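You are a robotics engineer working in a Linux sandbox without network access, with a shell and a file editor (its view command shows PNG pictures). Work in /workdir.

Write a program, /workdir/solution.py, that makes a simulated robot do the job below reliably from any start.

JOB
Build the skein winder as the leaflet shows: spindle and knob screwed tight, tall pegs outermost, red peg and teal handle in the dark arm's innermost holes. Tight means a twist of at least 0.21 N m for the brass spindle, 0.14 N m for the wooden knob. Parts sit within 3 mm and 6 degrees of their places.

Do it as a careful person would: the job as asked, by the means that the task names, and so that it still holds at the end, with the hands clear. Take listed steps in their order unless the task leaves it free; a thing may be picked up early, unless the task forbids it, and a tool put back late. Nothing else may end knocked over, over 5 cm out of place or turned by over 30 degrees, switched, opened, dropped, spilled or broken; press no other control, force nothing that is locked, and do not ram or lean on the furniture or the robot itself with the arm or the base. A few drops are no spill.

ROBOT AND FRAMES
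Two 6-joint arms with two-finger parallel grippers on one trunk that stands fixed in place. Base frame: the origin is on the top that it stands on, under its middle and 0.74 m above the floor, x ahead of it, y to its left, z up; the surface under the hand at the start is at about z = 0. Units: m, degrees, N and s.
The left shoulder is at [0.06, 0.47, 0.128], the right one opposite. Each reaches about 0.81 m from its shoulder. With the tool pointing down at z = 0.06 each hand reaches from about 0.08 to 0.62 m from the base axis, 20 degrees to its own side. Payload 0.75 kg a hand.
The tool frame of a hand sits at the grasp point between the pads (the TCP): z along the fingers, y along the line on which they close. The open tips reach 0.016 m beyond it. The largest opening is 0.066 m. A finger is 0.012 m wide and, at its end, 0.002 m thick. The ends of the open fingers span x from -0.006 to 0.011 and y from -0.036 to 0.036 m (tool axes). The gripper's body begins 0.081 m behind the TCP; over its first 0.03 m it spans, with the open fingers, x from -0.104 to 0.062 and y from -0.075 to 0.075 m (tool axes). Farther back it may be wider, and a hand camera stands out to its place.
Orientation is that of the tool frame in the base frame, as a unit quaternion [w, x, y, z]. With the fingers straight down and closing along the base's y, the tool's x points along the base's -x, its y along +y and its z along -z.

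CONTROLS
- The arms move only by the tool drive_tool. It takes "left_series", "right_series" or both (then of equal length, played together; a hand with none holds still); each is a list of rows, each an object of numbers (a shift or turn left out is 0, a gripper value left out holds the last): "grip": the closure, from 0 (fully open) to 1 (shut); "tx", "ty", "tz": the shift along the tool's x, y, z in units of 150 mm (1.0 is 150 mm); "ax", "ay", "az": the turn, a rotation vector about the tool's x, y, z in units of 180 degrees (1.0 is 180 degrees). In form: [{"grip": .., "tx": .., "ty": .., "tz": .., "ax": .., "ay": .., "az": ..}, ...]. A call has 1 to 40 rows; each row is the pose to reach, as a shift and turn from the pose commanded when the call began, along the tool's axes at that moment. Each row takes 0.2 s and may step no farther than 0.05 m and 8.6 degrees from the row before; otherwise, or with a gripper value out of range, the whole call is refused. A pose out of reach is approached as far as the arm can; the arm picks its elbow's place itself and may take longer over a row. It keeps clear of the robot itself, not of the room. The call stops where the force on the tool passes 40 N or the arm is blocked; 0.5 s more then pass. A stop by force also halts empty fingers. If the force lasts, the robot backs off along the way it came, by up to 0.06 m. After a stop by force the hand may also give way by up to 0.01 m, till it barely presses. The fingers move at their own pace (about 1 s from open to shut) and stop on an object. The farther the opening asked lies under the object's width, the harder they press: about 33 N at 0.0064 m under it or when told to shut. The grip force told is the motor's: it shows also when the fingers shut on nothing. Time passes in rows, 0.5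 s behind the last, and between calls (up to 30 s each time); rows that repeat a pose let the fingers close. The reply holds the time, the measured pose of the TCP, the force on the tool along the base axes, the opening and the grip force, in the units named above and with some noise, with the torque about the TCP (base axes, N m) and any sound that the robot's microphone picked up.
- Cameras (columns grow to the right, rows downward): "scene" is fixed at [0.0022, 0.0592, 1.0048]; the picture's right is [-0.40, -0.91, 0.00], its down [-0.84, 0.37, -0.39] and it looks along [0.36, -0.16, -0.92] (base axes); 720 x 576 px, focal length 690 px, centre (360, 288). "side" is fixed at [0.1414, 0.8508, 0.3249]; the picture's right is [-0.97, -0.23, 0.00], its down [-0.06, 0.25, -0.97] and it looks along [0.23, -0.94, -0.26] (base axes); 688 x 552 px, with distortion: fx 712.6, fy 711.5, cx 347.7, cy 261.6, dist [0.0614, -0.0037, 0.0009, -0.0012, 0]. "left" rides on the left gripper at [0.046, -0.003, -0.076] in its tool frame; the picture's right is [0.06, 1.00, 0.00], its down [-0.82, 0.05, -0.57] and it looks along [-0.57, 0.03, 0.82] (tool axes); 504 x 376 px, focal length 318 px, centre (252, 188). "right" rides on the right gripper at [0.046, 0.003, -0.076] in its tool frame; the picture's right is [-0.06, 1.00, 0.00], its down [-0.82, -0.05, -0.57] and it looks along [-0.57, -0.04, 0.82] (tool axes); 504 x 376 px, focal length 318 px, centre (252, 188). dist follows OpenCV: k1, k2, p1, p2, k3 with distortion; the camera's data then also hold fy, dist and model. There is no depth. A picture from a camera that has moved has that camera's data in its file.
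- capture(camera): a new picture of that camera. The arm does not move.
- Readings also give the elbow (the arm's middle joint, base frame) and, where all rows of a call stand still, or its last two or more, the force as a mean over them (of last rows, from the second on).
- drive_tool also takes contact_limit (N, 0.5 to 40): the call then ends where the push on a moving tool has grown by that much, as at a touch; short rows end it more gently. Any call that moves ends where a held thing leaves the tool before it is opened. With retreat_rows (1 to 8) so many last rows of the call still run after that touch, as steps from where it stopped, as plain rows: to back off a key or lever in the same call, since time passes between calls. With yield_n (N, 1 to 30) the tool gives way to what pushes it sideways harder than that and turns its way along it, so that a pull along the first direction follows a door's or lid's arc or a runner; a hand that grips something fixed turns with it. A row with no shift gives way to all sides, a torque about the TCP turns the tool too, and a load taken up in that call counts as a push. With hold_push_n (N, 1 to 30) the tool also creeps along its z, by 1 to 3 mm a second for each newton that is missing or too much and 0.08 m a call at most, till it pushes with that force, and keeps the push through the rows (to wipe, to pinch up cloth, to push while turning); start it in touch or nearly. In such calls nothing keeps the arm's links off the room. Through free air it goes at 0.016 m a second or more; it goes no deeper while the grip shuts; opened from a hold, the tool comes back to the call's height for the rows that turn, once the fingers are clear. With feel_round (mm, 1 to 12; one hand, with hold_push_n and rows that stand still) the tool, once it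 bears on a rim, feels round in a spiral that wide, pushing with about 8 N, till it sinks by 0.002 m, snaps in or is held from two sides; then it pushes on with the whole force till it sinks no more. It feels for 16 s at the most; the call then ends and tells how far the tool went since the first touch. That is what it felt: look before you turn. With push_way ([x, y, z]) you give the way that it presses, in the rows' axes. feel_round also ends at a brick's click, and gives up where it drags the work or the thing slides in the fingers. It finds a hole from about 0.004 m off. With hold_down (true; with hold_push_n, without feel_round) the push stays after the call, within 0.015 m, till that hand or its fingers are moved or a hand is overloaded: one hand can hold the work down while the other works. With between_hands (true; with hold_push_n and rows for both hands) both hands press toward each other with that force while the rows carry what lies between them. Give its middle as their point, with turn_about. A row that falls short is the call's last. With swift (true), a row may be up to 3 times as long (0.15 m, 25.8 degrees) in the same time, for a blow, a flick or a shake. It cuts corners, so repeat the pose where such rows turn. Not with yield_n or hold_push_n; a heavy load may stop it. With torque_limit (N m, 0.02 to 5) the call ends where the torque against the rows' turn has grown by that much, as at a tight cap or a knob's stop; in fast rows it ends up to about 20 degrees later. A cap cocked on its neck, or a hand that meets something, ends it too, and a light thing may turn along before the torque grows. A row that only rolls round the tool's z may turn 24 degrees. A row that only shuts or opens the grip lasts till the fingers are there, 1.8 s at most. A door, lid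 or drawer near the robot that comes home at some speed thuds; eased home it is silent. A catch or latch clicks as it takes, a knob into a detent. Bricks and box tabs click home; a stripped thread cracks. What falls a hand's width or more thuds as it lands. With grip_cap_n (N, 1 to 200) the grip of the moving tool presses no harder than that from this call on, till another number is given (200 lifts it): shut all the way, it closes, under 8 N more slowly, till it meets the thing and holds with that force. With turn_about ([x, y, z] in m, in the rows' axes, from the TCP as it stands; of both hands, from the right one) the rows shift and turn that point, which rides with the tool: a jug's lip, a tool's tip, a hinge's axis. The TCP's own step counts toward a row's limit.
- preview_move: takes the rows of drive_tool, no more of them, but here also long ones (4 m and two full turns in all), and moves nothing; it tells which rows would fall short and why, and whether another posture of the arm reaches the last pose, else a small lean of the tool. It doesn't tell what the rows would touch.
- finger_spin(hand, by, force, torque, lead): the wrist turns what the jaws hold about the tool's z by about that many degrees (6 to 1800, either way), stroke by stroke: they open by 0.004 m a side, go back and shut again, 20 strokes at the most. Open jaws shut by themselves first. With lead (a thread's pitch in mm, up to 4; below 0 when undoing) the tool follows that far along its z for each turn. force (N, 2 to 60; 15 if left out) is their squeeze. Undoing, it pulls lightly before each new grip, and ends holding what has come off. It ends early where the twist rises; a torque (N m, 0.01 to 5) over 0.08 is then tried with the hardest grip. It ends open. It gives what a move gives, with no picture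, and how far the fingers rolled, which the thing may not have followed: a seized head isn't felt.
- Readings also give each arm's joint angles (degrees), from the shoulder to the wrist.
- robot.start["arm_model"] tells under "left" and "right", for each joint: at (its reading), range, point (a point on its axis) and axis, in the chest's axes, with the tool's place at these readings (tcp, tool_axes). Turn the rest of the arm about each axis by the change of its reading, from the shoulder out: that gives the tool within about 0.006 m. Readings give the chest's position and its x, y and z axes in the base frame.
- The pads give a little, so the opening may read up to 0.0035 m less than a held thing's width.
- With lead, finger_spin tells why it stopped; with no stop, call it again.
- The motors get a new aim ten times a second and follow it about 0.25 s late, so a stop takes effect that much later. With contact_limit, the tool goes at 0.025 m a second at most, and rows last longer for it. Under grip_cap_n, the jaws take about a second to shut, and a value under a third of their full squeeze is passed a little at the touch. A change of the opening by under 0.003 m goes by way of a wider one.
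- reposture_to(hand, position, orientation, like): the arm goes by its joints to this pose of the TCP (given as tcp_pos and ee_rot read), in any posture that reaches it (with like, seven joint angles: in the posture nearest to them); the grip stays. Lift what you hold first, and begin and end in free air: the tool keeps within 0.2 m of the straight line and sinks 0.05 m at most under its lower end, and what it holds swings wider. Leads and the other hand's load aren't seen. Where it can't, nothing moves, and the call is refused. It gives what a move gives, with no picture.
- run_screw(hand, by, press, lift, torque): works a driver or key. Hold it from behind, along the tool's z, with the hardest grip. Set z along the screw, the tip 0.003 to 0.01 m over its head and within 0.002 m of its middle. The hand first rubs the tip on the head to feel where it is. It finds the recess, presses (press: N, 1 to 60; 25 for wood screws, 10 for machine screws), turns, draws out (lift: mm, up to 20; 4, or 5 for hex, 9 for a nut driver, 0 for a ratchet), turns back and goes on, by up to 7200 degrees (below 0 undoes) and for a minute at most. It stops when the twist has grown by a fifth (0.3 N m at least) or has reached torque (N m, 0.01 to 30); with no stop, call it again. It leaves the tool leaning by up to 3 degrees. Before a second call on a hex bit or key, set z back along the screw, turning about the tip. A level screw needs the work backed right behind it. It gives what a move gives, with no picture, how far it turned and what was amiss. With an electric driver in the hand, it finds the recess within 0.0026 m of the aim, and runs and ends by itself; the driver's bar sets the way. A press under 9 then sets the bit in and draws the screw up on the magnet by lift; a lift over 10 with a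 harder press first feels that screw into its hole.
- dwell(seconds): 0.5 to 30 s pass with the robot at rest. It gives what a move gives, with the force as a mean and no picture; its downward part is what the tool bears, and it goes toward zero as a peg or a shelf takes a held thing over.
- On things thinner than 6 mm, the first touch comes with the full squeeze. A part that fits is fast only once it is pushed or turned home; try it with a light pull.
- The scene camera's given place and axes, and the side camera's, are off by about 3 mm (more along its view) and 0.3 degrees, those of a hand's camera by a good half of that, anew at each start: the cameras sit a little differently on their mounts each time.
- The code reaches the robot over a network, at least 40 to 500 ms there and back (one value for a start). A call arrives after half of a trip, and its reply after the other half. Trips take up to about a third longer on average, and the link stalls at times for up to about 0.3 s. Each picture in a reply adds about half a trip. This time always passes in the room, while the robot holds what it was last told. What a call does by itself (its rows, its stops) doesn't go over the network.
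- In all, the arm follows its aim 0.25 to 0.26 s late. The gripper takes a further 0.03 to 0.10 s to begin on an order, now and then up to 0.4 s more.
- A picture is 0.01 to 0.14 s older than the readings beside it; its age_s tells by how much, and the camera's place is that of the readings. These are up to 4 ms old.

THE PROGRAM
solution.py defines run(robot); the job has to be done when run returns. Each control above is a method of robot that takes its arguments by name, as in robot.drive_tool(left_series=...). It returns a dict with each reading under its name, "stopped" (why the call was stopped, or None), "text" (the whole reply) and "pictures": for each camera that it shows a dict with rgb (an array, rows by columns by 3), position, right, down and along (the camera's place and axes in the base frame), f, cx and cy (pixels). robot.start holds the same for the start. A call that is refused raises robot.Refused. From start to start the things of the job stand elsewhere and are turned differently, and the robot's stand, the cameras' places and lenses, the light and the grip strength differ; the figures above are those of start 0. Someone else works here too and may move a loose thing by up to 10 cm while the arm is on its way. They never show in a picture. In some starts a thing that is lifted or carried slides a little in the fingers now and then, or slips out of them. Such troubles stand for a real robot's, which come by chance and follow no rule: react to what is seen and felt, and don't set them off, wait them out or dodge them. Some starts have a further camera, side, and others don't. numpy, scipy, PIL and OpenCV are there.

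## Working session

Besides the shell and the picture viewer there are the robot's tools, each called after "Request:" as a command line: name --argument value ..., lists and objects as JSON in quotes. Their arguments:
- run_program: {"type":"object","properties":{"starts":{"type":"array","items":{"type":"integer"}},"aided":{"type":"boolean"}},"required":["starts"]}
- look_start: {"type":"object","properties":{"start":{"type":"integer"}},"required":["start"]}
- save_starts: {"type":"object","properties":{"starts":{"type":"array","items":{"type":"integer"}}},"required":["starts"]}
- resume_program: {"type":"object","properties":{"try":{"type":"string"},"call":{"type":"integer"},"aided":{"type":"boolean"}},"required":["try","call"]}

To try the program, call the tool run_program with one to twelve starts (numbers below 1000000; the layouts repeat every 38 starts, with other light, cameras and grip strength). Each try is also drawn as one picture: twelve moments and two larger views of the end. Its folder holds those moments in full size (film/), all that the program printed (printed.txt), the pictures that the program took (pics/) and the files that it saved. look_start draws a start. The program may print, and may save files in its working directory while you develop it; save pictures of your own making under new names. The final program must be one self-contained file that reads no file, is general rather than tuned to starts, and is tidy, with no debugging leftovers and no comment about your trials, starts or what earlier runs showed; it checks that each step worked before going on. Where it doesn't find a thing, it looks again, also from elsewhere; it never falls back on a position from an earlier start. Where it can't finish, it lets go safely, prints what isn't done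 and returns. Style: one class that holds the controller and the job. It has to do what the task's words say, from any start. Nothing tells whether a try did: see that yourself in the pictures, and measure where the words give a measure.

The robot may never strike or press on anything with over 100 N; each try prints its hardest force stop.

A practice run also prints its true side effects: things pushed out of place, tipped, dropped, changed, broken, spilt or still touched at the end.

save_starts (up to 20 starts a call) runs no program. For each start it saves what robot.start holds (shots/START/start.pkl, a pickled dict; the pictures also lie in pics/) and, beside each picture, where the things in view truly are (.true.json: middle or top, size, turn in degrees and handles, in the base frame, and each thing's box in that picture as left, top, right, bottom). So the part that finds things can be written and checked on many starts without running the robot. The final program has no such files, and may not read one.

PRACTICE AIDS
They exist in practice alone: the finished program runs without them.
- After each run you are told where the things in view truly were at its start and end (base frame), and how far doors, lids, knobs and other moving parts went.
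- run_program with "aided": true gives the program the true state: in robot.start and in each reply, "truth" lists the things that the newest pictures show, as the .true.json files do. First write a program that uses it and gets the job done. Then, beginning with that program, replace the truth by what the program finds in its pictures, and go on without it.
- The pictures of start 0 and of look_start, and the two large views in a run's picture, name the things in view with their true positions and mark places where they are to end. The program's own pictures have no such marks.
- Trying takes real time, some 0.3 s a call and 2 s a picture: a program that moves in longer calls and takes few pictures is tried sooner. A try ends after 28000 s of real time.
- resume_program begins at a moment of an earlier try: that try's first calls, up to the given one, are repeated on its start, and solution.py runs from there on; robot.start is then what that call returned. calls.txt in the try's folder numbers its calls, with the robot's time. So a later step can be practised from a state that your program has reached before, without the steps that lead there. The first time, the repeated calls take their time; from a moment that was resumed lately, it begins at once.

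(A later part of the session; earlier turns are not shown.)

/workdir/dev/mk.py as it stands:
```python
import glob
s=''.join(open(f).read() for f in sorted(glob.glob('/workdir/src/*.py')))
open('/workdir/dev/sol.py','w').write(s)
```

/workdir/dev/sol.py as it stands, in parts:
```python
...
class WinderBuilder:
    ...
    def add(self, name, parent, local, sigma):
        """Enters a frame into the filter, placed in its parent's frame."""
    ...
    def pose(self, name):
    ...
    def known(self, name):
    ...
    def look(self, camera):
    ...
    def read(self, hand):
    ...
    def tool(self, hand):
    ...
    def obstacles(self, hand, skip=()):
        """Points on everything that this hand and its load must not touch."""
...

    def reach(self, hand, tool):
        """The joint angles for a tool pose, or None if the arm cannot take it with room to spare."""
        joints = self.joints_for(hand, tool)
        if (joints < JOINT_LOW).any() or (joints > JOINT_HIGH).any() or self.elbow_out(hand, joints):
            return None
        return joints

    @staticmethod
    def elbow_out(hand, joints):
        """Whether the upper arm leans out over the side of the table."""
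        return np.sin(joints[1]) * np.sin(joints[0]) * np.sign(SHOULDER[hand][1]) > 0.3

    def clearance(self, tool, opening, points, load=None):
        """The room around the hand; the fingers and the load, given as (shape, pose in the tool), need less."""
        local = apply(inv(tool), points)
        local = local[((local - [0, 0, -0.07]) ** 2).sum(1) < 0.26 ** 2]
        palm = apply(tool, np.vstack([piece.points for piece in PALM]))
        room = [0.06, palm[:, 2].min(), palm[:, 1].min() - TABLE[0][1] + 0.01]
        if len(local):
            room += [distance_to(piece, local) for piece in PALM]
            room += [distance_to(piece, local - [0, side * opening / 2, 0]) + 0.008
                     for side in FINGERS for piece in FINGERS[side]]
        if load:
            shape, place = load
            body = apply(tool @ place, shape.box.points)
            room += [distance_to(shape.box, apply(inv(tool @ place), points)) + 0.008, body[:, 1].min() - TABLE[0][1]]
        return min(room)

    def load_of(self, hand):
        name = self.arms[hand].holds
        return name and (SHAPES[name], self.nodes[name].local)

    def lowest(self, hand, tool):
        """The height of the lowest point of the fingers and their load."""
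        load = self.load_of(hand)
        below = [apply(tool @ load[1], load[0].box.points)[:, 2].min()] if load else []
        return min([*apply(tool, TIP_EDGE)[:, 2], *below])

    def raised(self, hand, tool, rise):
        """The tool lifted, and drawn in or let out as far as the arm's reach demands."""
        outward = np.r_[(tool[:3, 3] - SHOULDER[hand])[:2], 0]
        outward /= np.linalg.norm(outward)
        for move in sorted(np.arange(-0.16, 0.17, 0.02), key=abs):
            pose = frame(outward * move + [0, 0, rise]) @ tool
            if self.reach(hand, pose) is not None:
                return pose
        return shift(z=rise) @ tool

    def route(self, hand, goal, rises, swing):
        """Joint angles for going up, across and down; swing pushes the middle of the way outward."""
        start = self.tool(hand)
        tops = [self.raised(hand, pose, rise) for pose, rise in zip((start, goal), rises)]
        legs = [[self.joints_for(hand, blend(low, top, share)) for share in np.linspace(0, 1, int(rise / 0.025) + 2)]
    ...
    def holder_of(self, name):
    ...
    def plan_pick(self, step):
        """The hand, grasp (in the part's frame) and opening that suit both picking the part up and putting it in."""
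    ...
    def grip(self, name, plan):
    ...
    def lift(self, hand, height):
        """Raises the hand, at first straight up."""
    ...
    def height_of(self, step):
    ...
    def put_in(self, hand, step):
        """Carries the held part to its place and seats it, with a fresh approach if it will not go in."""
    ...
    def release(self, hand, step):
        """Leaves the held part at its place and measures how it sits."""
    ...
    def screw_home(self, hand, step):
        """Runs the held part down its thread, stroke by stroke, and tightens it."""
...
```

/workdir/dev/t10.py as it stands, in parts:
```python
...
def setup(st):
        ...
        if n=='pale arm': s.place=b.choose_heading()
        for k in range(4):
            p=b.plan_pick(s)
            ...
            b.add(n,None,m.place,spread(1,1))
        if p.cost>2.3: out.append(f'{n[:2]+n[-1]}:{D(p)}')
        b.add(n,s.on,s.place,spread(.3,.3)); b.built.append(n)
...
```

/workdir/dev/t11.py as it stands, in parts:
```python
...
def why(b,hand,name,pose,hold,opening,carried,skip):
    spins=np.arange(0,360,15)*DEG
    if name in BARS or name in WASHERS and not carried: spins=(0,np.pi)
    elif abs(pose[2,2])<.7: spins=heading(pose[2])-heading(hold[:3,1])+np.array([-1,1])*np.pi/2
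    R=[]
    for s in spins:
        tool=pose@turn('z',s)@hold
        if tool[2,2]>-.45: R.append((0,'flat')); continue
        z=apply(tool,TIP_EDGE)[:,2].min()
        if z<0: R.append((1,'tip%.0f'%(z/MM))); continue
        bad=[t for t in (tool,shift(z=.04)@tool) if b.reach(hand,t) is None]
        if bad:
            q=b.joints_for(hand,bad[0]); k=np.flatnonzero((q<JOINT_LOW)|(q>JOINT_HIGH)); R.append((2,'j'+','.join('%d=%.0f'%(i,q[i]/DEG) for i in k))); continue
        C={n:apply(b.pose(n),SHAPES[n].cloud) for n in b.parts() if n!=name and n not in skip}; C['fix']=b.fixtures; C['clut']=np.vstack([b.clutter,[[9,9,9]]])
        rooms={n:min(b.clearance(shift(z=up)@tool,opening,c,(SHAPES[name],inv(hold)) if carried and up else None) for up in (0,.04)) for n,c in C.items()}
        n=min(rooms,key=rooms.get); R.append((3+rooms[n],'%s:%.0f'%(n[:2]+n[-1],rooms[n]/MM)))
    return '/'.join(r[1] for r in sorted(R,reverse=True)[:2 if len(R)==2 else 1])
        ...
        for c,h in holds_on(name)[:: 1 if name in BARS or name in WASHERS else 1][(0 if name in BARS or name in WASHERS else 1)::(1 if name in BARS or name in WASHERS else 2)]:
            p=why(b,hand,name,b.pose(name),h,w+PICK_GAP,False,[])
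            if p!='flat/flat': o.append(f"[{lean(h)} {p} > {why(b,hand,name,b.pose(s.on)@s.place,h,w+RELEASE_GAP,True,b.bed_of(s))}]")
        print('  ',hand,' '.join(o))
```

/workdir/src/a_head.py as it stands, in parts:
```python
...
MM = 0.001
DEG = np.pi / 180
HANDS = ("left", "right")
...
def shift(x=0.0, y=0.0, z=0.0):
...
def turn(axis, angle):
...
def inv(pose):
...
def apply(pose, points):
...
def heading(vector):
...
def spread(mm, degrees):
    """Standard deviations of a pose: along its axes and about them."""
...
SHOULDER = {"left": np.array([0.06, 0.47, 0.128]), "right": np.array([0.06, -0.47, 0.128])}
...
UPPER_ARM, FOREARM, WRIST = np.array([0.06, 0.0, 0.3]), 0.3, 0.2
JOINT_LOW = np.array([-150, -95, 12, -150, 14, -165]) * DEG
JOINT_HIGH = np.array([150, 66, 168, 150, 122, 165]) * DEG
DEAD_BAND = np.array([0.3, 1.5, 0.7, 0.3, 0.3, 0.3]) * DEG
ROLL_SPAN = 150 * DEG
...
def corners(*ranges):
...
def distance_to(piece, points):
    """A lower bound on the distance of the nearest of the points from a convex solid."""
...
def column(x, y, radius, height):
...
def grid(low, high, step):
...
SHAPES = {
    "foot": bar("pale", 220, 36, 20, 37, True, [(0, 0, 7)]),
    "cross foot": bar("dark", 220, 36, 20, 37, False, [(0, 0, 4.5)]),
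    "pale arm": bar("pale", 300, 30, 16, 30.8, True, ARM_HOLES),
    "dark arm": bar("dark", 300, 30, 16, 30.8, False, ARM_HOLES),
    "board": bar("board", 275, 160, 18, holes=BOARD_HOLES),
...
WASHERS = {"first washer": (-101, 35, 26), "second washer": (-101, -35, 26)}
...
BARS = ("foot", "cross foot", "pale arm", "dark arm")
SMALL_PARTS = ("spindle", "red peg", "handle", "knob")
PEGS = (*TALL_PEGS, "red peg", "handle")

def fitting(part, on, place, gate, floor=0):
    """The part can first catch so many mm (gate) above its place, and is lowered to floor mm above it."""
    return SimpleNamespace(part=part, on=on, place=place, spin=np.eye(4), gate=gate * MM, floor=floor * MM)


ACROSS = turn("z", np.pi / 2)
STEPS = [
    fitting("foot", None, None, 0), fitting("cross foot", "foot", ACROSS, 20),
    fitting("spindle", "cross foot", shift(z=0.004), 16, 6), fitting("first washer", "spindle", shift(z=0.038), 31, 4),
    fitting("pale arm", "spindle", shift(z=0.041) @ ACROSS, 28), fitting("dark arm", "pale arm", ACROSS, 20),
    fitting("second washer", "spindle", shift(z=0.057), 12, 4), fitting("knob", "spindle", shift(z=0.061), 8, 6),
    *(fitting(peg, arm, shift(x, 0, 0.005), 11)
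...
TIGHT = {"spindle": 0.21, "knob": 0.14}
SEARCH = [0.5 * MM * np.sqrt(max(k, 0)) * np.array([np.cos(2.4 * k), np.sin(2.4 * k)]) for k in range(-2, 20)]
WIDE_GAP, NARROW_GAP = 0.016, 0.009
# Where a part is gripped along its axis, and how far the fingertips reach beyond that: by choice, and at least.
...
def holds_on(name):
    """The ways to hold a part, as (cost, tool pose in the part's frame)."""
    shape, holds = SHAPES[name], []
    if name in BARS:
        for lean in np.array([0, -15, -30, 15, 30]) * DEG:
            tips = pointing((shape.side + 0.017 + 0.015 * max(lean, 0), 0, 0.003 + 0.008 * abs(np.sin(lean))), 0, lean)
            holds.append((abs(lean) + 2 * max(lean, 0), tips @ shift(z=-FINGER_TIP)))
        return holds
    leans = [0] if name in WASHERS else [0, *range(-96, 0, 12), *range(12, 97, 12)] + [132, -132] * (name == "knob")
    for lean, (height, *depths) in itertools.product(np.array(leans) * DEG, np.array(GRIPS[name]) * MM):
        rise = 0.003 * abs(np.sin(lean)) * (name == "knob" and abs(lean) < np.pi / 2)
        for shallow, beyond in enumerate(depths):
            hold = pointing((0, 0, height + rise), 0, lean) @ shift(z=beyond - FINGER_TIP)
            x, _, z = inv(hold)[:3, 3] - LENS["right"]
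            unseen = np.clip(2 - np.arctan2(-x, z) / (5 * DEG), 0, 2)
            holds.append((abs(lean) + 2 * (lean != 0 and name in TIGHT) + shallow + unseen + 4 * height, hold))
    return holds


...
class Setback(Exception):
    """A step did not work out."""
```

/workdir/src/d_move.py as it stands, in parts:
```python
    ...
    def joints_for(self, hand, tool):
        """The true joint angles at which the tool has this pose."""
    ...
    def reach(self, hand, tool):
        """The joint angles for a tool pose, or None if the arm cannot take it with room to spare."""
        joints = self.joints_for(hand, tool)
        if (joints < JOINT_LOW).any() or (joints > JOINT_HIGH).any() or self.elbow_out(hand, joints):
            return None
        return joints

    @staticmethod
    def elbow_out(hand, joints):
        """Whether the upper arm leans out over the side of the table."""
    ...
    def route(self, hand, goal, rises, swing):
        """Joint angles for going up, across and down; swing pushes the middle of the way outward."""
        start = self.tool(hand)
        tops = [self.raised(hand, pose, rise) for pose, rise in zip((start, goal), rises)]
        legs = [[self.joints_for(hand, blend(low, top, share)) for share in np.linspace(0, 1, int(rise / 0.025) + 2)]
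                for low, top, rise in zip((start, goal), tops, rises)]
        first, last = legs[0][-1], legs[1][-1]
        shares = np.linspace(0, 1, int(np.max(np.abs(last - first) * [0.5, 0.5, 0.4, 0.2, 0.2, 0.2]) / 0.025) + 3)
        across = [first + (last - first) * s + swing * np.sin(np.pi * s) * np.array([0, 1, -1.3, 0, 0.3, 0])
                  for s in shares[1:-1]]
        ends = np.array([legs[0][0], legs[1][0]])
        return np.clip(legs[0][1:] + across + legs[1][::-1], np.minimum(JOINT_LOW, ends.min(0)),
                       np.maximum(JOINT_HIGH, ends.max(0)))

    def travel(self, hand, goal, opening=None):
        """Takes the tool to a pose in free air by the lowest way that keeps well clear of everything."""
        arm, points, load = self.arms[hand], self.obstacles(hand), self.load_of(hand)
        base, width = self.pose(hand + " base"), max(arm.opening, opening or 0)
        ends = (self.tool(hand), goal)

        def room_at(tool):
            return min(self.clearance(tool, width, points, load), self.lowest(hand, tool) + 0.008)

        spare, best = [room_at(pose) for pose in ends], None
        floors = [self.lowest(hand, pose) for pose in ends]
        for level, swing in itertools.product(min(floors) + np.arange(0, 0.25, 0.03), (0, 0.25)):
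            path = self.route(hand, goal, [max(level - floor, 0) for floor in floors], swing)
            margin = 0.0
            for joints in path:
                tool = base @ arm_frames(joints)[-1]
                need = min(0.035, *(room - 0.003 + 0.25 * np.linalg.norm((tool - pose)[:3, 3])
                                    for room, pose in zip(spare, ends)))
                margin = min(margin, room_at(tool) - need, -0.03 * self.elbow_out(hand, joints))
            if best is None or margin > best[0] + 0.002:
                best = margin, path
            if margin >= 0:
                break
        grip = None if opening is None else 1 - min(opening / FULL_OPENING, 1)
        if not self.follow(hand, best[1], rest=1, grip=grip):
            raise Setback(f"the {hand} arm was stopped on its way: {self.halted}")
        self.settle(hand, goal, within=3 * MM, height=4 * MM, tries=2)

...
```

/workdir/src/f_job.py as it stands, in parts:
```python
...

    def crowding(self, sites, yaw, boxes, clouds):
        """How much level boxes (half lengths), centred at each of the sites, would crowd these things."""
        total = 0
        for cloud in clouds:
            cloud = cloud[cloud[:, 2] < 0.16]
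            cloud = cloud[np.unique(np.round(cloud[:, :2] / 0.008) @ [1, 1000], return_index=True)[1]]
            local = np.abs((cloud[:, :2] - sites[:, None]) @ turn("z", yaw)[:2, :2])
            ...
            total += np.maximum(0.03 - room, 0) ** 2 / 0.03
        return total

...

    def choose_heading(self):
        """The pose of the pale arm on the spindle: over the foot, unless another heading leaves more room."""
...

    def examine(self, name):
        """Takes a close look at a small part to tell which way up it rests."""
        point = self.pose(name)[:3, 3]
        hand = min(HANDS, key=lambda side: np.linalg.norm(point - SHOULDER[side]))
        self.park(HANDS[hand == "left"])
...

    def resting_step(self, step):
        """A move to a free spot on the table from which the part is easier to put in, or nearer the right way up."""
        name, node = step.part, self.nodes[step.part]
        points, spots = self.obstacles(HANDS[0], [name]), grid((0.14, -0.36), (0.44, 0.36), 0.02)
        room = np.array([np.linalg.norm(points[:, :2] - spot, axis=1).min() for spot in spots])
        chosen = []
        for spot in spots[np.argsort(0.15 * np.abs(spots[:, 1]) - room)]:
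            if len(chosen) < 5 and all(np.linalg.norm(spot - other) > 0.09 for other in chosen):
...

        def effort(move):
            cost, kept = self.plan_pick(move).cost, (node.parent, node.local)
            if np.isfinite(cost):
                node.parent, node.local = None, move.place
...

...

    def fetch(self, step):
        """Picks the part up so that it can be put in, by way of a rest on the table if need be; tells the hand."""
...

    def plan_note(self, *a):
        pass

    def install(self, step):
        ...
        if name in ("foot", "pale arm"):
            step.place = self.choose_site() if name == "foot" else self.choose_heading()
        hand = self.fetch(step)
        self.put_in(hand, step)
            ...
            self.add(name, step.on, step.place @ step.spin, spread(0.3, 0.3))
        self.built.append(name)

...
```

```bash
cd /workdir/src && python3 - <<'EOF'
def sub(f, a, b, n=1):
    s=open(f).read(); assert s.count(a)>=1, (f,a); open(f,'w').write(s.replace(a,b) if n==0 else s.replace(a,b,n))
def between(f,a,b,new):
    s=open(f).read(); i=s.index(a); j=s.index(b,i); open(f,'w').write(s[:i]+new+s[j:])
between('f_job.py','    def crowding','    def choose_heading','''    @staticmethod
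    def crowding(sites, yaw, boxes, clouds):
        """How much level boxes (half lengths), centred at each of the sites, would crowd the things with these points."""
        total = 0
        for name, cloud in clouds.items():
            cloud = cloud[cloud[:, 2] < 0.16]
            cloud = cloud[np.unique(np.round(cloud[:, :2] / 0.008) @ [1, 1000], return_index=True)[1]]
            local = np.abs((cloud[:, :2] - sites[:, None]) @ turn("z", yaw)[:2, :2])
            room = np.min([np.linalg.norm(np.maximum(local - box, 0), axis=2).min(1) for box in boxes], 0)
            moving = 0.02 if name in (*BARS, "knob") else 0.05 if name in SMALL_PARTS else 0.3
            total += np.maximum(0.03 - room, 0) ** 2 / 0.03 + moving * (room < 0.006)
        return total

    def clouds(self, names):
        clouds = {name: apply(self.pose(name), SHAPES[name].cloud) for name in names if self.known(name)}
        return {**clouds, "room": np.vstack([self.fixtures, self.clutter])}

    def arm_crowding(self, sites, yaw):
        """How much the winder's arms would crowd what is still about when they go on."""
        return self.crowding(sites, yaw, [(0.16, 0.025), (0.025, 0.16)], self.clouds(("leaflet", "knob", *PEGS)))

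    def choose_site(self):
        """Where to build: clear of other things and within easy reach of both arms."""
        sites = grid((0.17, -0.14), (0.42, 0.14), 0.01)
        left, right = (np.linalg.norm(sites - SHOULDER[hand][:2], axis=1) for hand in HANDS)
        strain = 0.05 * np.maximum(right - 0.47, 0) + 0.1 * np.maximum(left - 0.55, 0)
        sites, strain = (values[(right < 0.54) & (left < 0.62)] for values in (sites, strain))
        yaws, feet = np.arange(0, 180, 10) * DEG, [(0.11, 0.018), (0.018, 0.11)]
        strain += np.min([self.arm_crowding(sites, yaw) for yaw in yaws[:9]], 0)
        others = self.clouds(SHAPES.keys() - {"foot", "cross foot"})
        fingers = corners((-45, -25, 25, 45), (-30, 30), (0,))
        second = {"cross foot": apply(self.pose("cross foot"), np.vstack([SHAPES["cross foot"].cloud, fingers]))}
        costs = np.array([strain + self.crowding(sites, yaw, feet, others) + self.crowding(sites, yaw, feet[:1], second)
                          for yaw in yaws])
        yaw, site = np.unravel_index(costs.argmin(), costs.shape)
        return shift(*sites[site]) @ turn("z", yaws[yaw])

''')
sub('f_job.py','''        points, spots = self.obstacles(HANDS[0], [name]), grid((0.14, -0.36), (0.44, 0.36), 0.02)
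''','''        points, spots = self.obstacles(HANDS[0], [name]), grid((0.14, -0.36), (0.44, 0.36), 0.02)
        site = np.vstack([apply(STEPS[0].place @ spin, SHAPES["foot"].cloud) for spin in (np.eye(4), ACROSS)])
        points = points if name == "foot" else np.vstack([points, site])
''')
sub('f_job.py','''            cost, kept = self.plan_pick(move).cost, (node.parent, node.local)
''','''            apart = distance_to(SHAPES[name].box, apply(inv(move.place), points * [1, 1, 0] + [0, 0, 0.01]))
            cost = self.plan_pick(move).cost + 100 * max(0.03 - apart, 0) if apart > 0.005 else np.inf
            kept = node.parent, node.local
''')
between('f_job.py','    def fetch','    def plan_note','''    def take(self, step, plan):
        """Picks the part up as planned, unless it is in the hand already, and puts it where the step has it."""
        if np.isinf(plan.cost):
            raise Setback(f"the {step.part} cannot be picked up")
        self.plan_note(step.part, plan, step in STEPS)
        if plan.grasp is not None:
            self.grip(step.part, plan)
            self.lift(plan.hand, 0.035)
            self.look(plan.hand)
        self.put_in(plan.hand, step)

    def set_aside(self, step):
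        move = self.resting_step(step)
        plan = self.plan_pick(move)
        self.take(move, plan)
        self.release(plan.hand, move)

    def make_room(self, step):
        """Sets aside the loose parts that lie where this part is to go."""
        place = inv(self.pose(step.on) @ step.place)
        for other in STEPS[STEPS.index(step) + 1:]:
            if self.known(other.part) and self.nodes[other.part].parent is None and not self.holder_of(step.part):
                cloud = apply(place @ self.pose(other.part), SHAPES[other.part].cloud)
                if distance_to(SHAPES[step.part].box, cloud) < 0.004:
                    self.examine(other.part)
                    self.set_aside(other)

    def prepare(self, step):
        """A plan for picking the part up; where there is none, the part is first laid down anew."""
        for _ in range(3):
            self.examine(step.part)
            plan = self.plan_pick(step)
            if np.isfinite(plan.cost):
                return plan
            self.set_aside(step)
        return self.plan_pick(step)

''')
sub('f_job.py','''        point = self.pose(name)[:3, 3]
        hand = min(''','''        if name not in SMALL_PARTS or self.nodes[name].parent:
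            return
        point = self.pose(name)[:3, 3]
        hand = min(''')
between('f_job.py','        hand = self.fetch(step)','        self.built.append(name)','''        if name in BARS:
            self.make_room(step)
        plan = self.prepare(step)
        self.take(step, plan)
        if name in TIGHT:
            if self.tool(plan.hand)[2, 2] > -0.99:
                self.release(plan.hand, fitting(name, step.on, step.place @ shift(z=self.height_of(step)), 0))
                plan = self.plan_pick(step)
                self.grip(name, plan)
            self.screw_home(plan.hand, step)
        self.release(plan.hand, step)
        if step.on:
            self.add(name, step.on, step.place @ step.spin, spread(0.3, 0.3))
''')
sub('a_head.py','''def fitting(part, on, place, gate, floor=0):
    """The part can first catch so many mm (gate) above its place, and is lowered to floor mm above it."""
    return SimpleNamespace(part=part, on=on, place=place, spin=np.eye(4), gate=gate * MM, floor=floor * MM)
''','''def fitting(part, on, place, gate, floor=0):
    """The part can first catch so many mm (gate) above its place, and is lowered to floor mm above it."""
    return SimpleNamespace(part=part, on=on, place=place, spin=np.eye(4), gate=gate * MM, floor=floor * MM)
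''')
sub('f_job.py','step in STEPS)','any(step is s for s in STEPS))')
sub('f_job.py','STEPS[STEPS.index(step) + 1:]','STEPS[len(self.built) + 1:]')
EOF
cd ../dev; python3 mk.py; python3 - <<'EOF'
s=open('t10.py').read()
a=s.index("        for k in range(4):")
b=s.index("        if p.cost>2.3")
s=s[:a]+'''        def aside(o):
            m=b.resting_step(o); p=b.plan_pick(m); out.append(f'{o.part[:2]+o.part[-1]}:rest_{D(p)}')
            if p.cost<99: b.add(o.part,None,m.place,spread(1,1))
            return p.cost<99
        b.set_aside=aside; b.examine=lambda n:None
        if n in BARS: b.make_room(s)
        for k in range(3):
            p=b.plan_pick(s)
            if p.cost<99 or not aside(s): break
'''+s[b:]
open('t10.py','w').write(s)
s=open('t11.py').read().replace('PICK_GAP','WIDE_GAP').replace('RELEASE_GAP','NARROW_GAP').replace("'%d=%.0f'%(i,q[i]/DEG) for i in k)","'%d=%.0f'%(i,q[i]/DEG) for i in (k if len(k) else (0,1)))")
open('t11.py','w').write(s)
EOF
python3 t10.py 3 36 0 & python3 t11.py "30:second washer" 25:foot; wait
```

```text
30:second washer [ 0.16 -0.36  0.03] [-0.  0.  1.] site [ 0.17 -0.06] 0
   right [0 j0=48,1=-30/j0=48,1=-30 > bod:60] [0 j0=48,1=-31/j0=48,1=-31 > bod:60]
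25:foot [ 0.46 -0.01  0.  ] [0. 0. 1.] site [ 0.17 -0.02] 30
   left [0 j5=-168/j1=71,2=12 > hae:37/hae:9] [-15 j5=-166/j1=72,2=12 > fix:19/hae:0] [-30 crt:20/j1=74,2=12,4=124 > fix:10/hae:-0] [15 j1=71,2=12,5=-169/j1=71,2=12 > hae:21/hae:20] [30 clt:4/j1=73,2=12,4=125,5=-168 > hae:29/hae:13]
   right [0 j1=70,2=12/j1=70,2=12 > hae:37/hae:9] [-15 clt:4/j1=71,2=12 > fix:19/hae:0] [-30 let:-0/j1=73,2=12 > fix:10/hae:-0] [15 j1=71,2=12/j1=71,2=12 > hae:21/hae:20] [30 clt:0/j1=73,2=12 > hae:29/hae:13]
3  crt:rest_l0/1.0 dam:rest_l0/0.2 hae:rest_NONE hae:NONE 26s
36 ['leaflet'] dam:l15n/4.3 15s
```

```bash
cd /workdir/dev; python3 - <<'EOF'
from t10 import *
b=setup(3); print([np.round(j['range'],0) for j in b.robot.start['arm_model']['right']['joints']] if 'joints' in b.robot.start['arm_model']['right'] else b.robot.start['arm_model']['right'])
STEPS[0].place=b.choose_site(); print(STEPS[0].place[:2,3],heading(STEPS[0].place[:3,0])/DEG)
for n in BARS+SMALL_PARTS: print(n,b.pose(n)[:3,3],round(heading(b.pose(n)[:3,0])/DEG),b.pose(n)[:3,2])
EOF
python3 t11.py 3:handle | cut -c1-1200
```

```text
{'at': [29.3, -17.45, 0.0, 88.59, -0.11, 109.62, 29.1], 'range': [[-175.0, 175.0], [-104.0, 70.0], [0.0, 0.0], [2.0, 178.0], [-175.0, 175.0], [-105.0, 126.0], [-175.0, 175.0]], 'point': [[0.06, -0.47, -0.048], [0.06, -0.47, 0.0], [0.06, -0.47, 0.0], [0.0311, -0.4862, 0.3041], [0.1961, -0.3936, 0.3687], [0.2786, -0.3473, 0.4011], [0.2775, -0.3481, 0.2963]], 'axis': [[0.0, 0.0, 1.0], [-0.4895, 0.872, 0.0], [0.0, 0.0, 0.0], [-0.4895, 0.872, 0.0], [0.8252, 0.4632, 0.3233], [-0.4889, 0.8723, -0.0017], [-0.0107, -0.008, -0.9999]], 'slides': [False, False, False, False, False, False, False], 'tcp': [0.2766, -0.3489, 0.2013], 'tool_axes': [[-0.9999, -0.0021, 0.0099], [-0.0022, 1.0, -0.008], [-0.0099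, -0.008, -0.9999]]}
[ 0.39 -0.04] 119.99999999999999
foot [ 0.37 -0.02  0.  ] -90 [0. 0. 1.]
cross foot [0.47 0.08 0.  ] 106 [0. 0. 1.]
pale arm [0.22 0.07 0.  ] -96 [0. 0. 1.]
dark arm [0.28 0.33 0.  ] -14 [0. 0. 1.]
spindle [ 0.54 -0.38  0.  ] 0 [0. 0. 1.]
red peg [ 0.09 -0.21  0.  ] 0 [0. 0. 1.]
handle [0.29 0.02 0.01] -93 [-0.05 -0.99  0.13]
knob [ 0.26 -0.12  0.  ] 0 [0. 0. 1.]
3:handle [0.29 0.02 0.01] [-0.05 -0.99  0.13] site [ 0.39 -0.04] 120
   left [-96 ta2:-3/flat > flat] [-84 ta2:-1/flat > flat] [-72 ta4:-18/flat > flat] [-60 j1=71,2=12/flat > ta2:8] [-48 j1=73,2=12,4=126/flat > reg:11] [-36 j1=76,2=12,4=135/flat > ta2:30] [-24 j1=79,2=12,4=142/flat > ta2:42] [24 j1=79,2=12,4=142/flat > ta2:40] [36 j1=76,2=12,4=135/flat > ta2:22] [48 j1=73,2=12,4=126/flat > reg:13] [60 j1=71,2=12/flat > ta2:8] [72 ta4:-28/flat > flat] [84 ta4:-27/flat > flat] [96 ta4:-7/flat > flat]
   right [-96 ta2:-3/flat > flat] [-84 ta2:-1/flat > flat] [-72 ta4:-18/flat > flat] [-60 ta4:-40/flat > ta1:8] [-48 ta4:-40/flat > ta1:10] [-36 ta4:-33/flat > ta1:20] [-24 ta4:-28/flat > ta1:42] [24 ta4:-28/flat > ta1:40] [36 ta4:-38/flat > ta1:22] [48 ta4:-40/flat > ta1:8] [60 ta4:-31/flat > ta1:8] [72 ta4:-28/flat > flat] [84 ta4:-27/flat > flat] [96 ta4:-7/flat > flat]
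```

```bash
cd /workdir/src && python3 - <<'EOF'
def sub(f, a, b, n=1):
    s=open(f).read(); assert s.count(a)>=1, (f,a); open(f,'w').write(s.replace(a,b) if n==0 else s.replace(a,b,n))
def between(f,a,b,new):
    s=open(f).read(); i=s.index(a); j=s.index(b,i); open(f,'w').write(s[:i]+new+s[j:])
between('a_head.py','JOINT_LOW','DEAD_BAND','''JOINT_RANGE = np.array([[-150, -95, 12, -150, 14, -170], [150, 66, 168, 150, 122, 170]]) * DEG
''')
sub('d_move.py','''        joints = self.joints_for(hand, tool)
        if (joints < JOINT_LOW).any() or (joints > JOINT_HIGH).any() or self.elbow_out(hand, joints):
            return None
        return joints
''','''        joints, (low, high) = self.joints_for(hand, tool), JOINT_RANGE + self.nodes[hand + " joints"].local
        return None if (joints < low).any() or (joints > high).any() or self.elbow_out(hand, joints) else joints
''')
between('d_move.py','        ends = np.array([legs','    def travel','''        bounds = np.vstack([legs[0][0], legs[1][0], JOINT_RANGE + self.nodes[hand + " joints"].local])
        return np.clip(legs[0][1:] + across + legs[1][::-1], bounds.min(0), bounds.max(0))

''')
sub('a_head.py','''    leans = [0] if name in WASHERS else [0, *range(-96, 0, 12), *range(12, 97, 12)] + [132, -132] * (name == "knob")
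''','''    leans = sorted(range(-24, 25, 12) if name in WASHERS else range(-96, 97, 12), key=abs) + [132, -132] * (name == "knob")
''')
sub('f_job.py','''                cloud = apply(place @ self.pose(other.part), SHAPES[other.part].cloud)
                if distance_to(SHAPES[step.part].box, cloud) < 0.004:
''','''                pose = place @ self.pose(other.part)
                hemmed_in = step.part == "foot" and other.part in PEGS and pose[2, 2] < 0.7 and np.hypot(*pose[:2, 3]) < 0.19
                if hemmed_in or distance_to(SHAPES[step.part].box, apply(pose, SHAPES[other.part].cloud)) < 0.004:
''')
sub('f_job.py','''        site = np.vstack([apply(STEPS[0].place @ spin, SHAPES["foot"].cloud) for spin in (np.eye(4), ACROSS)])
        points = points if name == "foot" else np.vstack([points, site])
''','''        if name != "foot":
            site = STEPS[0].place[:2, 3]
            points = np.vstack([points, *(column(*site, radius, 0.01) for radius in (0.03, 0.06, 0.09, 0.12))])
''')
sub('f_job.py','''            step.place = self.choose_site() if name == "foot" else self.choose_heading()
''','''            step.place = self.choose_site() if name == "foot" else self.choose_heading()
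''')
EOF
cd ../dev; python3 mk.py; sed -i 's/JOINT_LOW/JOINT_RANGE[0]/; s/JOINT_HIGH/JOINT_RANGE[1]/' t11.py
(python3 t10.py $(seq 0 2 37) > a.txt 2>&1 &  python3 t10.py $(seq 1 2 37) > b.txt 2>&1; wait); sort -n a.txt b.txt
```

```text
2  pam:l-15/2.5 knb:rest_r-132/7.3 knb:rest_l-36/4.8 28s
3  hae:rest_r-72n/1.7 crt:rest_l30/2.2 hae:r-60/4.8 43s
5  knb:rest_r24/4.5 reg:r36/3.6 30s
7  spe:r60/6.8 7s
9  spe:r60/5.2 8s
14  knb:rest_r24/4.8 29s
15  knb:rest_r24/3.9 25s
19  spe:r-36/4.5 reg:rest_r-96/4.0 reg:l-36/3.4 16s
21  knb:rest_r24/2.7 14s
22  spe:r-12/2.4 8s
24  knb:r0/2.5 9s
27 ['leaflet'] hae:r36/3.6 15s
29  dam:l-15/2.5 9s
33  spe:r12/2.7 7s
34  spe:r60/5.3 knb:rest_r24/4.2 17s
36 ['leaflet'] dam:l15/3.5 18s
37  knb:rest_r-132/7.3 knb:rest_l-36/4.8 39s
```

Request:
run_program --starts '[0,2,3,5,7,19,30]' --aided true

```text
start 0: the program ran to its end; ended at 1503 s after 804 calls; force stops 0; side effects: winder peg on the floor; winder arm top is still touched; winder peg is still touched; picture: runs/026_start0/film.png
truly, at the start (base frame, m): winder foot middle [0.393, 0.073, 0.01], turned 178.0 degrees; cross foot middle [0.226, -0.002, 0.01], turned -79.0 degrees; nylon washer middle [0.28, -0.223, 0.028], turned -90.0 degrees; nylon washer middle [0.28, -0.293, 0.028], turned -90.0 degrees; pale arm middle [0.347, 0.219, 0.008], turned -173.0 degrees; dark arm middle [0.36, 0.337, 0.008], turned -177.0 degrees; tall peg middle [0.493, -0.203, 0.057], turned -90.0 degrees; tall peg middle [0.493, -0.258, 0.057], turned -90.0 degrees; tall peg middle [0.493, -0.313, 0.057], turned -90.0 degrees; tall peg middle [0.433, -0.258, 0.057], turned -90.0 degrees; red peg middle [0.475, -0.127, 0.024], turned -28.0 degrees; teal handle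 middle [0.213, -0.294, 0.034], turned 7.0 degrees; brass spindle middle [0.174, -0.169, 0.034], turned 167.0 degrees; wooden knob middle [0.335, 0.005, 0.01], turned 71.0 degrees; peg board middle [0.381, -0.258, 0.013], turned -90.0 degrees; skein winder leaflet middle [0.635, 0.009, 0.133], turned -89.0 degrees
truly, at the end (base frame, m): winder foot middle [0.044, -0.066, 0.01], turned -69.0 degrees; cross foot middle [0.044, -0.067, 0.01], turned -159.0 degrees; nylon washer middle [0.044, -0.066, 0.044], turned -14.0 degrees; nylon washer middle [0.045, -0.067, 0.063], turned -57.0 degrees; pale arm middle [0.044, -0.067, 0.053], turned 80.0 degrees; dark arm middle [0.044, -0.067, 0.053], turned -9.0 degrees; tall peg middle [0.182, 0.141, 0.008], turned -13.0 degrees; tall peg middle [-0.848, 0.152, -0.732], turned -114.0 degrees; tall peg middle [0.166, -0.172, 0.008], turned 100.0 degrees; tall peg middle [0.021, -0.202, 0.096], turned -82.0 degrees; red peg middle [0.086, -0.152, 0.027], turned -45.0 degrees; teal handle middle [0.213, -0.294, 0.034], turned 7.0 degrees; brass spindle middle [0.044, -0.066, 0.038], turned -168.0 degrees; wooden knob middle [0.044, -0.066, 0.075], turned 26.0 degrees; roof frame middle [0.298, 0.477, 0.025], turned -90.0 degrees; yellow bird middle [0.388, 0.503, 0.04], turned -90.0 degrees

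start 2: the program ran to its end; ended at 999 s after 618 calls; force stops 0; side effects: winder knob is still touched; picture: runs/026_start2/film.png
truly, at the start (base frame, m): winder foot middle [0.314, 0.039, 0.01], turned -14.0 degrees; cross foot middle [0.446, 0.172, 0.01], turned -13.0 degrees; nylon washer middle [0.187, -0.212, 0.028], turned -77.0 degrees; nylon washer middle [0.203, -0.28, 0.028], turned -77.0 degrees; pale arm middle [0.38, 0.363, 0.008], turned 0.0 degrees; dark arm middle [0.346, 0.279, 0.008], turned 9.0 degrees; tall peg middle [0.391, -0.145, 0.057], turned -77.0 degrees; tall peg middle [0.403, -0.199, 0.057], turned -77.0 degrees; tall peg middle [0.415, -0.252, 0.057], turned -77.0 degrees; tall peg middle [0.344, -0.212, 0.057], turned -77.0 degrees; red peg middle [0.472, -0.447, 0.024], turned 69.0 degrees; teal handle middle [0.33, -0.075, 0.034], turned 144.0 degrees; brass spindle middle [0.257, -0.074, 0.034], turned 50.0 degrees; wooden knob middle [0.189, -0.377, 0.01], turned 55.0 degrees; peg board middle [0.293, -0.224, 0.013], turned -77.0 degrees; skein winder leaflet middle [0.611, -0.107, 0.133], turned -89.0 degrees
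truly, at the end (base frame, m): winder foot middle [0.161, -0.026, 0.01], turned -169.0 degrees; cross foot middle [0.161, -0.026, 0.01], turned 102.0 degrees; nylon washer middle [0.161, -0.026, 0.043], turned -16.0 degrees; nylon washer middle [0.16, -0.026, 0.062], turned -17.0 degrees; pale arm middle [0.161, -0.026, 0.053], turned -147.0 degrees; dark arm middle [0.161, -0.026, 0.053], turned -57.0 degrees; tall peg middle [0.391, -0.145, 0.057], turned -77.0 degrees; tall peg middle [0.403, -0.199, 0.057], turned -77.0 degrees; tall peg middle [0.415, -0.252, 0.057], turned -77.0 degrees; tall peg middle [0.344, -0.212, 0.057], turned -77.0 degrees; red peg middle [0.472, -0.447, 0.024], turned 69.0 degrees; teal handle middle [0.33, -0.075, 0.034], turned 144.0 degrees; brass spindle middle [0.161, -0.026, 0.038], turned 30.0 degrees; wooden knob middle [0.25, -0.44, 0.256], turned -102.0 degrees; roof frame middle [0.298, 0.477, 0.025], turned -90.0 degrees; yellow bird middle [0.388, 0.503, 0.04], turned -90.0 degrees

start 3: the program ran to its end; ended at 203 s after 68 calls; force stops 0; side effects: winder handle is still touched; picture: runs/026_start3/film.png
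truly, at the start (base frame, m): winder foot middle [0.368, -0.023, 0.01], turned -90.0 degrees; cross foot middle [0.466, 0.08, 0.01], turned 106.0 degrees; nylon washer middle [0.28, -0.223, 0.028], turned -90.0 degrees; nylon washer middle [0.28, -0.293, 0.028], turned -90.0 degrees; pale arm middle [0.216, 0.075, 0.008], turned -96.0 degrees; dark arm middle [0.279, 0.329, 0.008], turned -14.0 degrees; tall peg middle [0.493, -0.203, 0.057], turned -90.0 degrees; tall peg middle [0.493, -0.258, 0.057], turned -90.0 degrees; tall peg middle [0.493, -0.313, 0.057], turned -90.0 degrees; tall peg middle [0.433, -0.258, 0.057], turned -90.0 degrees; red peg middle [0.091, -0.211, 0.024], turned 106.0 degrees; teal handle middle [0.289, -0.021, 0.011], turned -4.0 degrees; brass spindle middle [0.537, -0.375, 0.034], turned 143.0 degrees; wooden knob middle [0.26, -0.122, 0.01], turned 154.0 degrees; yellow bird middle [0.388, 0.503, 0.04], turned -90.0 degrees; slotted arch middle [0.443, 0.477, 0.035], turned -90.0 degrees
truly, at the end (base frame, m): winder foot middle [0.368, -0.023, 0.01], turned -90.0 degrees; cross foot middle [0.466, 0.08, 0.01], turned 106.0 degrees; nylon washer middle [0.28, -0.223, 0.028], turned -90.0 degrees; nylon washer middle [0.28, -0.293, 0.028], turned -90.0 degrees; pale arm middle [0.216, 0.075, 0.008], turned -96.0 degrees; dark arm middle [0.279, 0.329, 0.008], turned -14.0 degrees; tall peg middle [0.493, -0.203, 0.057], turned -90.0 degrees; tall peg middle [0.493, -0.258, 0.057], turned -90.0 degrees; tall peg middle [0.493, -0.313, 0.057], turned -90.0 degrees; tall peg middle [0.433, -0.258, 0.057], turned -90.0 degrees; red peg middle [0.091, -0.211, 0.024], turned 106.0 degrees; teal handle middle [0.142, 0.079, 0.011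], turned -2.0 degrees; brass spindle middle [0.537, -0.375, 0.034], turned 143.0 degrees; wooden knob middle [0.26, -0.122, 0.01], turned 154.0 degrees; roof frame middle [0.298, 0.477, 0.025], turned -90.0 degrees; yellow bird middle [0.388, 0.503, 0.04], turned -90.0 degrees

start 5: the program ran to its end; ended at 72 s after 24 calls; force stops 0; side effects: none; picture: runs/026_start5/film.png
truly, at the start (base frame, m): winder foot middle [0.429, -0.017, 0.01], turned -133.0 degrees; cross foot middle [0.197, -0.024, 0.01], turned 28.0 degrees; nylon washer middle [0.234, -0.222, 0.028], turned -89.0 degrees; nylon washer middle [0.235, -0.292, 0.028], turned -89.0 degrees; pale arm middle [0.318, 0.203, 0.008], turned -6.0 degrees; dark arm middle [0.341, 0.329, 0.008], turned 3.0 degrees; tall peg middle [0.447, -0.199, 0.057], turned -89.0 degrees; tall peg middle [0.448, -0.254, 0.057], turned -89.0 degrees; tall peg middle [0.449, -0.309, 0.057], turned -89.0 degrees; tall peg middle [0.388, -0.255, 0.057], turned -89.0 degrees; red peg middle [0.652, -0.271, 0.024], turned -59.0 degrees; teal handle middle [0.42, -0.383, 0.034], turned 72.0 degrees; brass spindle middle [0.247, -0.403, 0.034], turned 53.0 degrees; wooden knob middle [0.465, -0.156, 0.01], turned -99.0 degrees; yellow bird middle [0.388, 0.503, 0.04], turned -90.0 degrees; slotted arch middle [0.443, 0.477, 0.035], turned -90.0 degrees
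truly, at the end (base frame, m): winder foot middle [0.429, -0.017, 0.01], turned -133.0 degrees; cross foot middle [0.197, -0.024, 0.01], turned 28.0 degrees; nylon washer middle [0.234, -0.222, 0.028], turned -89.0 degrees; nylon washer middle [0.235, -0.292, 0.028], turned -89.0 degrees; pale arm middle [0.318, 0.203, 0.008], turned -6.0 degrees; dark arm middle [0.341, 0.329, 0.008], turned 3.0 degrees; tall peg middle [0.447, -0.199, 0.057], turned -89.0 degrees; tall peg middle [0.448, -0.254, 0.057], turned -89.0 degrees; tall peg middle [0.449, -0.309, 0.057], turned -89.0 degrees; tall peg middle [0.388, -0.255, 0.057], turned -89.0 degrees; red peg middle [0.652, -0.271, 0.024], turned -59.0 degrees; teal handle middle [0.42, -0.383, 0.034], turned 72.0 degrees; brass spindle middle [0.247, -0.403, 0.034], turned 53.0 degrees; wooden knob middle [0.465, -0.156, 0.01], turned -99.0 degrees; skein winder leaflet middle [0.639, 0.01, 0.133], turned -92.0 degrees; roof frame middle [0.298, 0.477, 0.025], turned -90.0 degrees

start 7: the program ran to its end; ended at 76 s after 23 calls; force stops 0; side effects: none; picture: runs/026_start7/film.png
truly, at the start (base frame, m): winder foot middle [0.316, -0.033, 0.01], turned -82.0 degrees; cross foot middle [0.198, 0.062, 0.01], turned -108.0 degrees; nylon washer middle [0.234, -0.245, 0.028], turned -90.0 degrees; nylon washer middle [0.233, -0.315, 0.028], turned -90.0 degrees; pale arm middle [0.222, 0.221, 0.008], turned 4.0 degrees; dark arm middle [0.358, 0.356, 0.008], turned 1.0 degrees; tall peg middle [0.447, -0.225, 0.057], turned -90.0 degrees; tall peg middle [0.446, -0.28, 0.057], turned -90.0 degrees; tall peg middle [0.446, -0.335, 0.057], turned -90.0 degrees; tall peg middle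 [0.386, -0.28, 0.057], turned -90.0 degrees; red peg middle [0.398, -0.095, 0.024], turned 159.0 degrees; teal handle middle [0.131, -0.305, 0.034], turned -110.0 degrees; brass spindle middle [0.298, -0.421, 0.014], turned 179.0 degrees; wooden knob middle [0.136, -0.217, 0.01], turned 17.0 degrees; slotted arch middle [0.393, 0.477, 0.035], turned -90.0 degrees; yellow bird middle [0.338, 0.503, 0.04], turned -90.0 degrees
truly, at the end (base frame, m): winder foot middle [0.316, -0.033, 0.01], turned -82.0 degrees; cross foot middle [0.198, 0.062, 0.01], turned -108.0 degrees; nylon washer middle [0.234, -0.245, 0.028], turned -90.0 degrees; nylon washer middle [0.233, -0.315, 0.028], turned -90.0 degrees; pale arm middle [0.222, 0.221, 0.008], turned 4.0 degrees; dark arm middle [0.358, 0.356, 0.008], turned 1.0 degrees; tall peg middle [0.447, -0.225, 0.057], turned -90.0 degrees; tall peg middle [0.446, -0.28, 0.057], turned -90.0 degrees; tall peg middle [0.446, -0.335, 0.057], turned -90.0 degrees; tall peg middle [0.386, -0.28, 0.057], turned -90.0 degrees; red peg middle [0.398, -0.095, 0.024], turned 159.0 degrees; teal handle middle [0.131, -0.305, 0.034], turned -110.0 degrees; brass spindle middle [0.298, -0.421, 0.014], turned 179.0 degrees; wooden knob middle [0.136, -0.217, 0.01], turned 17.0 degrees; peg board middle [0.334, -0.28, 0.013], turned -90.0 degrees; yellow bird middle [0.338, 0.503, 0.04], turned -90.0 degrees

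start 19: the program ran to its end; ended at 1735 s after 1204 calls; force stops 0; side effects: none; picture: runs/026_start19/film.png
truly, at the start (base frame, m): winder foot middle [0.424, 0.021, 0.01], turned -129.0 degrees; cross foot middle [0.288, 0.155, 0.01], turned 0.0 degrees; nylon washer middle [0.205, -0.285, 0.028], turned -73.0 degrees; nylon washer middle [0.225, -0.352, 0.028], turned -73.0 degrees; pale arm middle [0.397, 0.215, 0.008], turned -4.0 degrees; dark arm middle [0.437, 0.328, 0.008], turned -15.0 degrees; tall peg middle [0.404, -0.205, 0.057], turned -73.0 degrees; tall peg middle [0.42, -0.257, 0.057], turned -73.0 degrees; tall peg middle [0.435, -0.31, 0.057], turned -73.0 degrees; tall peg middle [0.362, -0.275, 0.057], turned -73.0 degrees; red peg middle [0.257, -0.415, 0.007], turned 34.0 degrees; teal handle middle [0.262, -0.053, 0.034], turned 149.0 degrees; brass spindle middle [0.605, -0.344, 0.034], turned -36.0 degrees; wooden knob middle [0.202, -0.124, 0.01], turned -160.0 degrees; yellow bird middle [0.388, 0.503, 0.04], turned -90.0 degrees; slotted arch middle [0.443, 0.477, 0.035], turned -90.0 degrees
truly, at the end (base frame, m): winder foot middle [0.217, 0.043, 0.01], turned -176.0 degrees; cross foot middle [0.217, 0.043, 0.01], turned -85.0 degrees; nylon washer middle [0.052, 0.061, 0.013], turned -162.0 degrees; nylon washer middle [0.217, 0.043, 0.059], turned -26.0 degrees; pale arm middle [0.217, 0.043, 0.05], turned -36.0 degrees; dark arm middle [0.217, 0.043, 0.05], turned -125.0 degrees; tall peg middle [0.108, 0.122, 0.097], turned -11.0 degrees; tall peg middle [0.199, 0.142, 0.027], turned -2.0 degrees; tall peg middle [0.435, -0.31, 0.057], turned -73.0 degrees; tall peg middle [0.327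, -0.036, 0.097], turned -15.0 degrees; red peg middle [0.257, -0.415, 0.007], turned 34.0 degrees; teal handle middle [0.262, -0.053, 0.034], turned 149.0 degrees; brass spindle middle [0.217, 0.043, 0.038], turned -119.0 degrees; wooden knob middle [0.217, 0.043, 0.075], turned 176.0 degrees; roof frame middle [0.298, 0.477, 0.025], turned -90.0 degrees; yellow finial middle [0.388, 0.435, 0.028], turned 90.0 degrees

start 30: the program ran to its end; ended at 776 s after 507 calls; force stops 0; side effects: none; picture: runs/026_start30/film.png
truly, at the start (base frame, m): winder foot middle [0.216, -0.106, 0.01], turned -123.0 degrees; cross foot middle [0.318, 0.112, 0.01], turned 0.0 degrees; nylon washer middle [0.149, -0.291, 0.028], turned -95.0 degrees; nylon washer middle [0.143, -0.361, 0.028], turned -95.0 degrees; pale arm middle [0.338, 0.167, 0.008], turned 0.0 degrees; dark arm middle [0.298, 0.281, 0.008], turned 170.0 degrees; tall peg middle [0.363, -0.29, 0.057], turned -95.0 degrees; tall peg middle [0.358, -0.345, 0.057], turned -95.0 degrees; tall peg middle [0.353, -0.4, 0.057], turned -95.0 degrees; tall peg middle [0.298, -0.34, 0.057], turned -95.0 degrees; red peg middle [0.45, -0.378, 0.024], turned -179.0 degrees; teal handle middle [0.391, -0.146, 0.034], turned -143.0 degrees; brass spindle middle [0.398, 0.029, 0.034], turned -90.0 degrees; wooden knob middle [0.338, -0.072, 0.01], turned -46.0 degrees; yellow bird middle [0.338, 0.453, 0.04], turned -90.0 degrees; slotted arch middle [0.393, 0.427, 0.035], turned -90.0 degrees
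truly, at the end (base frame, m): winder foot middle [0.169, -0.079, 0.01], turned -179.0 degrees; cross foot middle [0.169, -0.079, 0.01], turned -89.0 degrees; nylon washer middle [0.169, -0.079, 0.043], turned -10.0 degrees; nylon washer middle [0.143, -0.361, 0.028], turned -95.0 degrees; pale arm middle [0.169, -0.079, 0.053], turned 45.0 degrees; dark arm middle [0.169, -0.079, 0.053], turned 135.0 degrees; tall peg middle [0.363, -0.29, 0.057], turned -95.0 degrees; tall peg middle [0.358, -0.345, 0.057], turned -95.0 degrees; tall peg middle [0.353, -0.4, 0.057], turned -95.0 degrees; tall peg middle [0.298, -0.34, 0.057], turned -95.0 degrees; red peg middle [0.45, -0.378, 0.024], turned -179.0 degrees; teal handle middle [0.391, -0.146, 0.034], turned -143.0 degrees; brass spindle middle [0.169, -0.079, 0.038], turned -14.0 degrees; wooden knob middle [0.338, -0.072, 0.01], turned -46.0 degrees; peg board middle [0.246, -0.335, 0.013], turned -95.0 degrees; yellow bird middle [0.338, 0.453, 0.04], turned -90.0 degrees
```

```bash
cd /workdir; for s in 5 7 3 30; do dev/sm 026_start$s/ 2>/dev/null | tail -n 3 | cut -c1-700; grep -E 'SETBACK|EXC' runs/026_start$s/log.txt | head -4 | cut -c1-250; done
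```

```text
== /workdir/runs/026_start5/pics/

24 EXC Setback('the right arm was stopped on its way: it is out of reach') travel:1118 < view_from:1140 < calibrate:1441 < build:1600

== /workdir/runs/026_start7/pics/

23 EXC Setback('the right arm was stopped on its way: stopped in row 30 (right hand): the arm was blocked (upper arm on something outside); the commanded pose is now the measured one') travel:1118 < view_from:1140 < calibrate:1441 < build:1600

== /workdir/runs/026_start3/pics/

68 EXC KeyError(None) shake:721 < seat:1301 < put_in:1314 < take:1538

== /workdir/runs/026_start30/pics/

432 . SETBACK the right arm was stopped on its way: it is out of reach 
455 . SETBACK the fingers missed the second washer 
479 . SETBACK the fingers missed the second washer 
484 . SETBACK the right arm was stopped on its way: it is out of reach 
```

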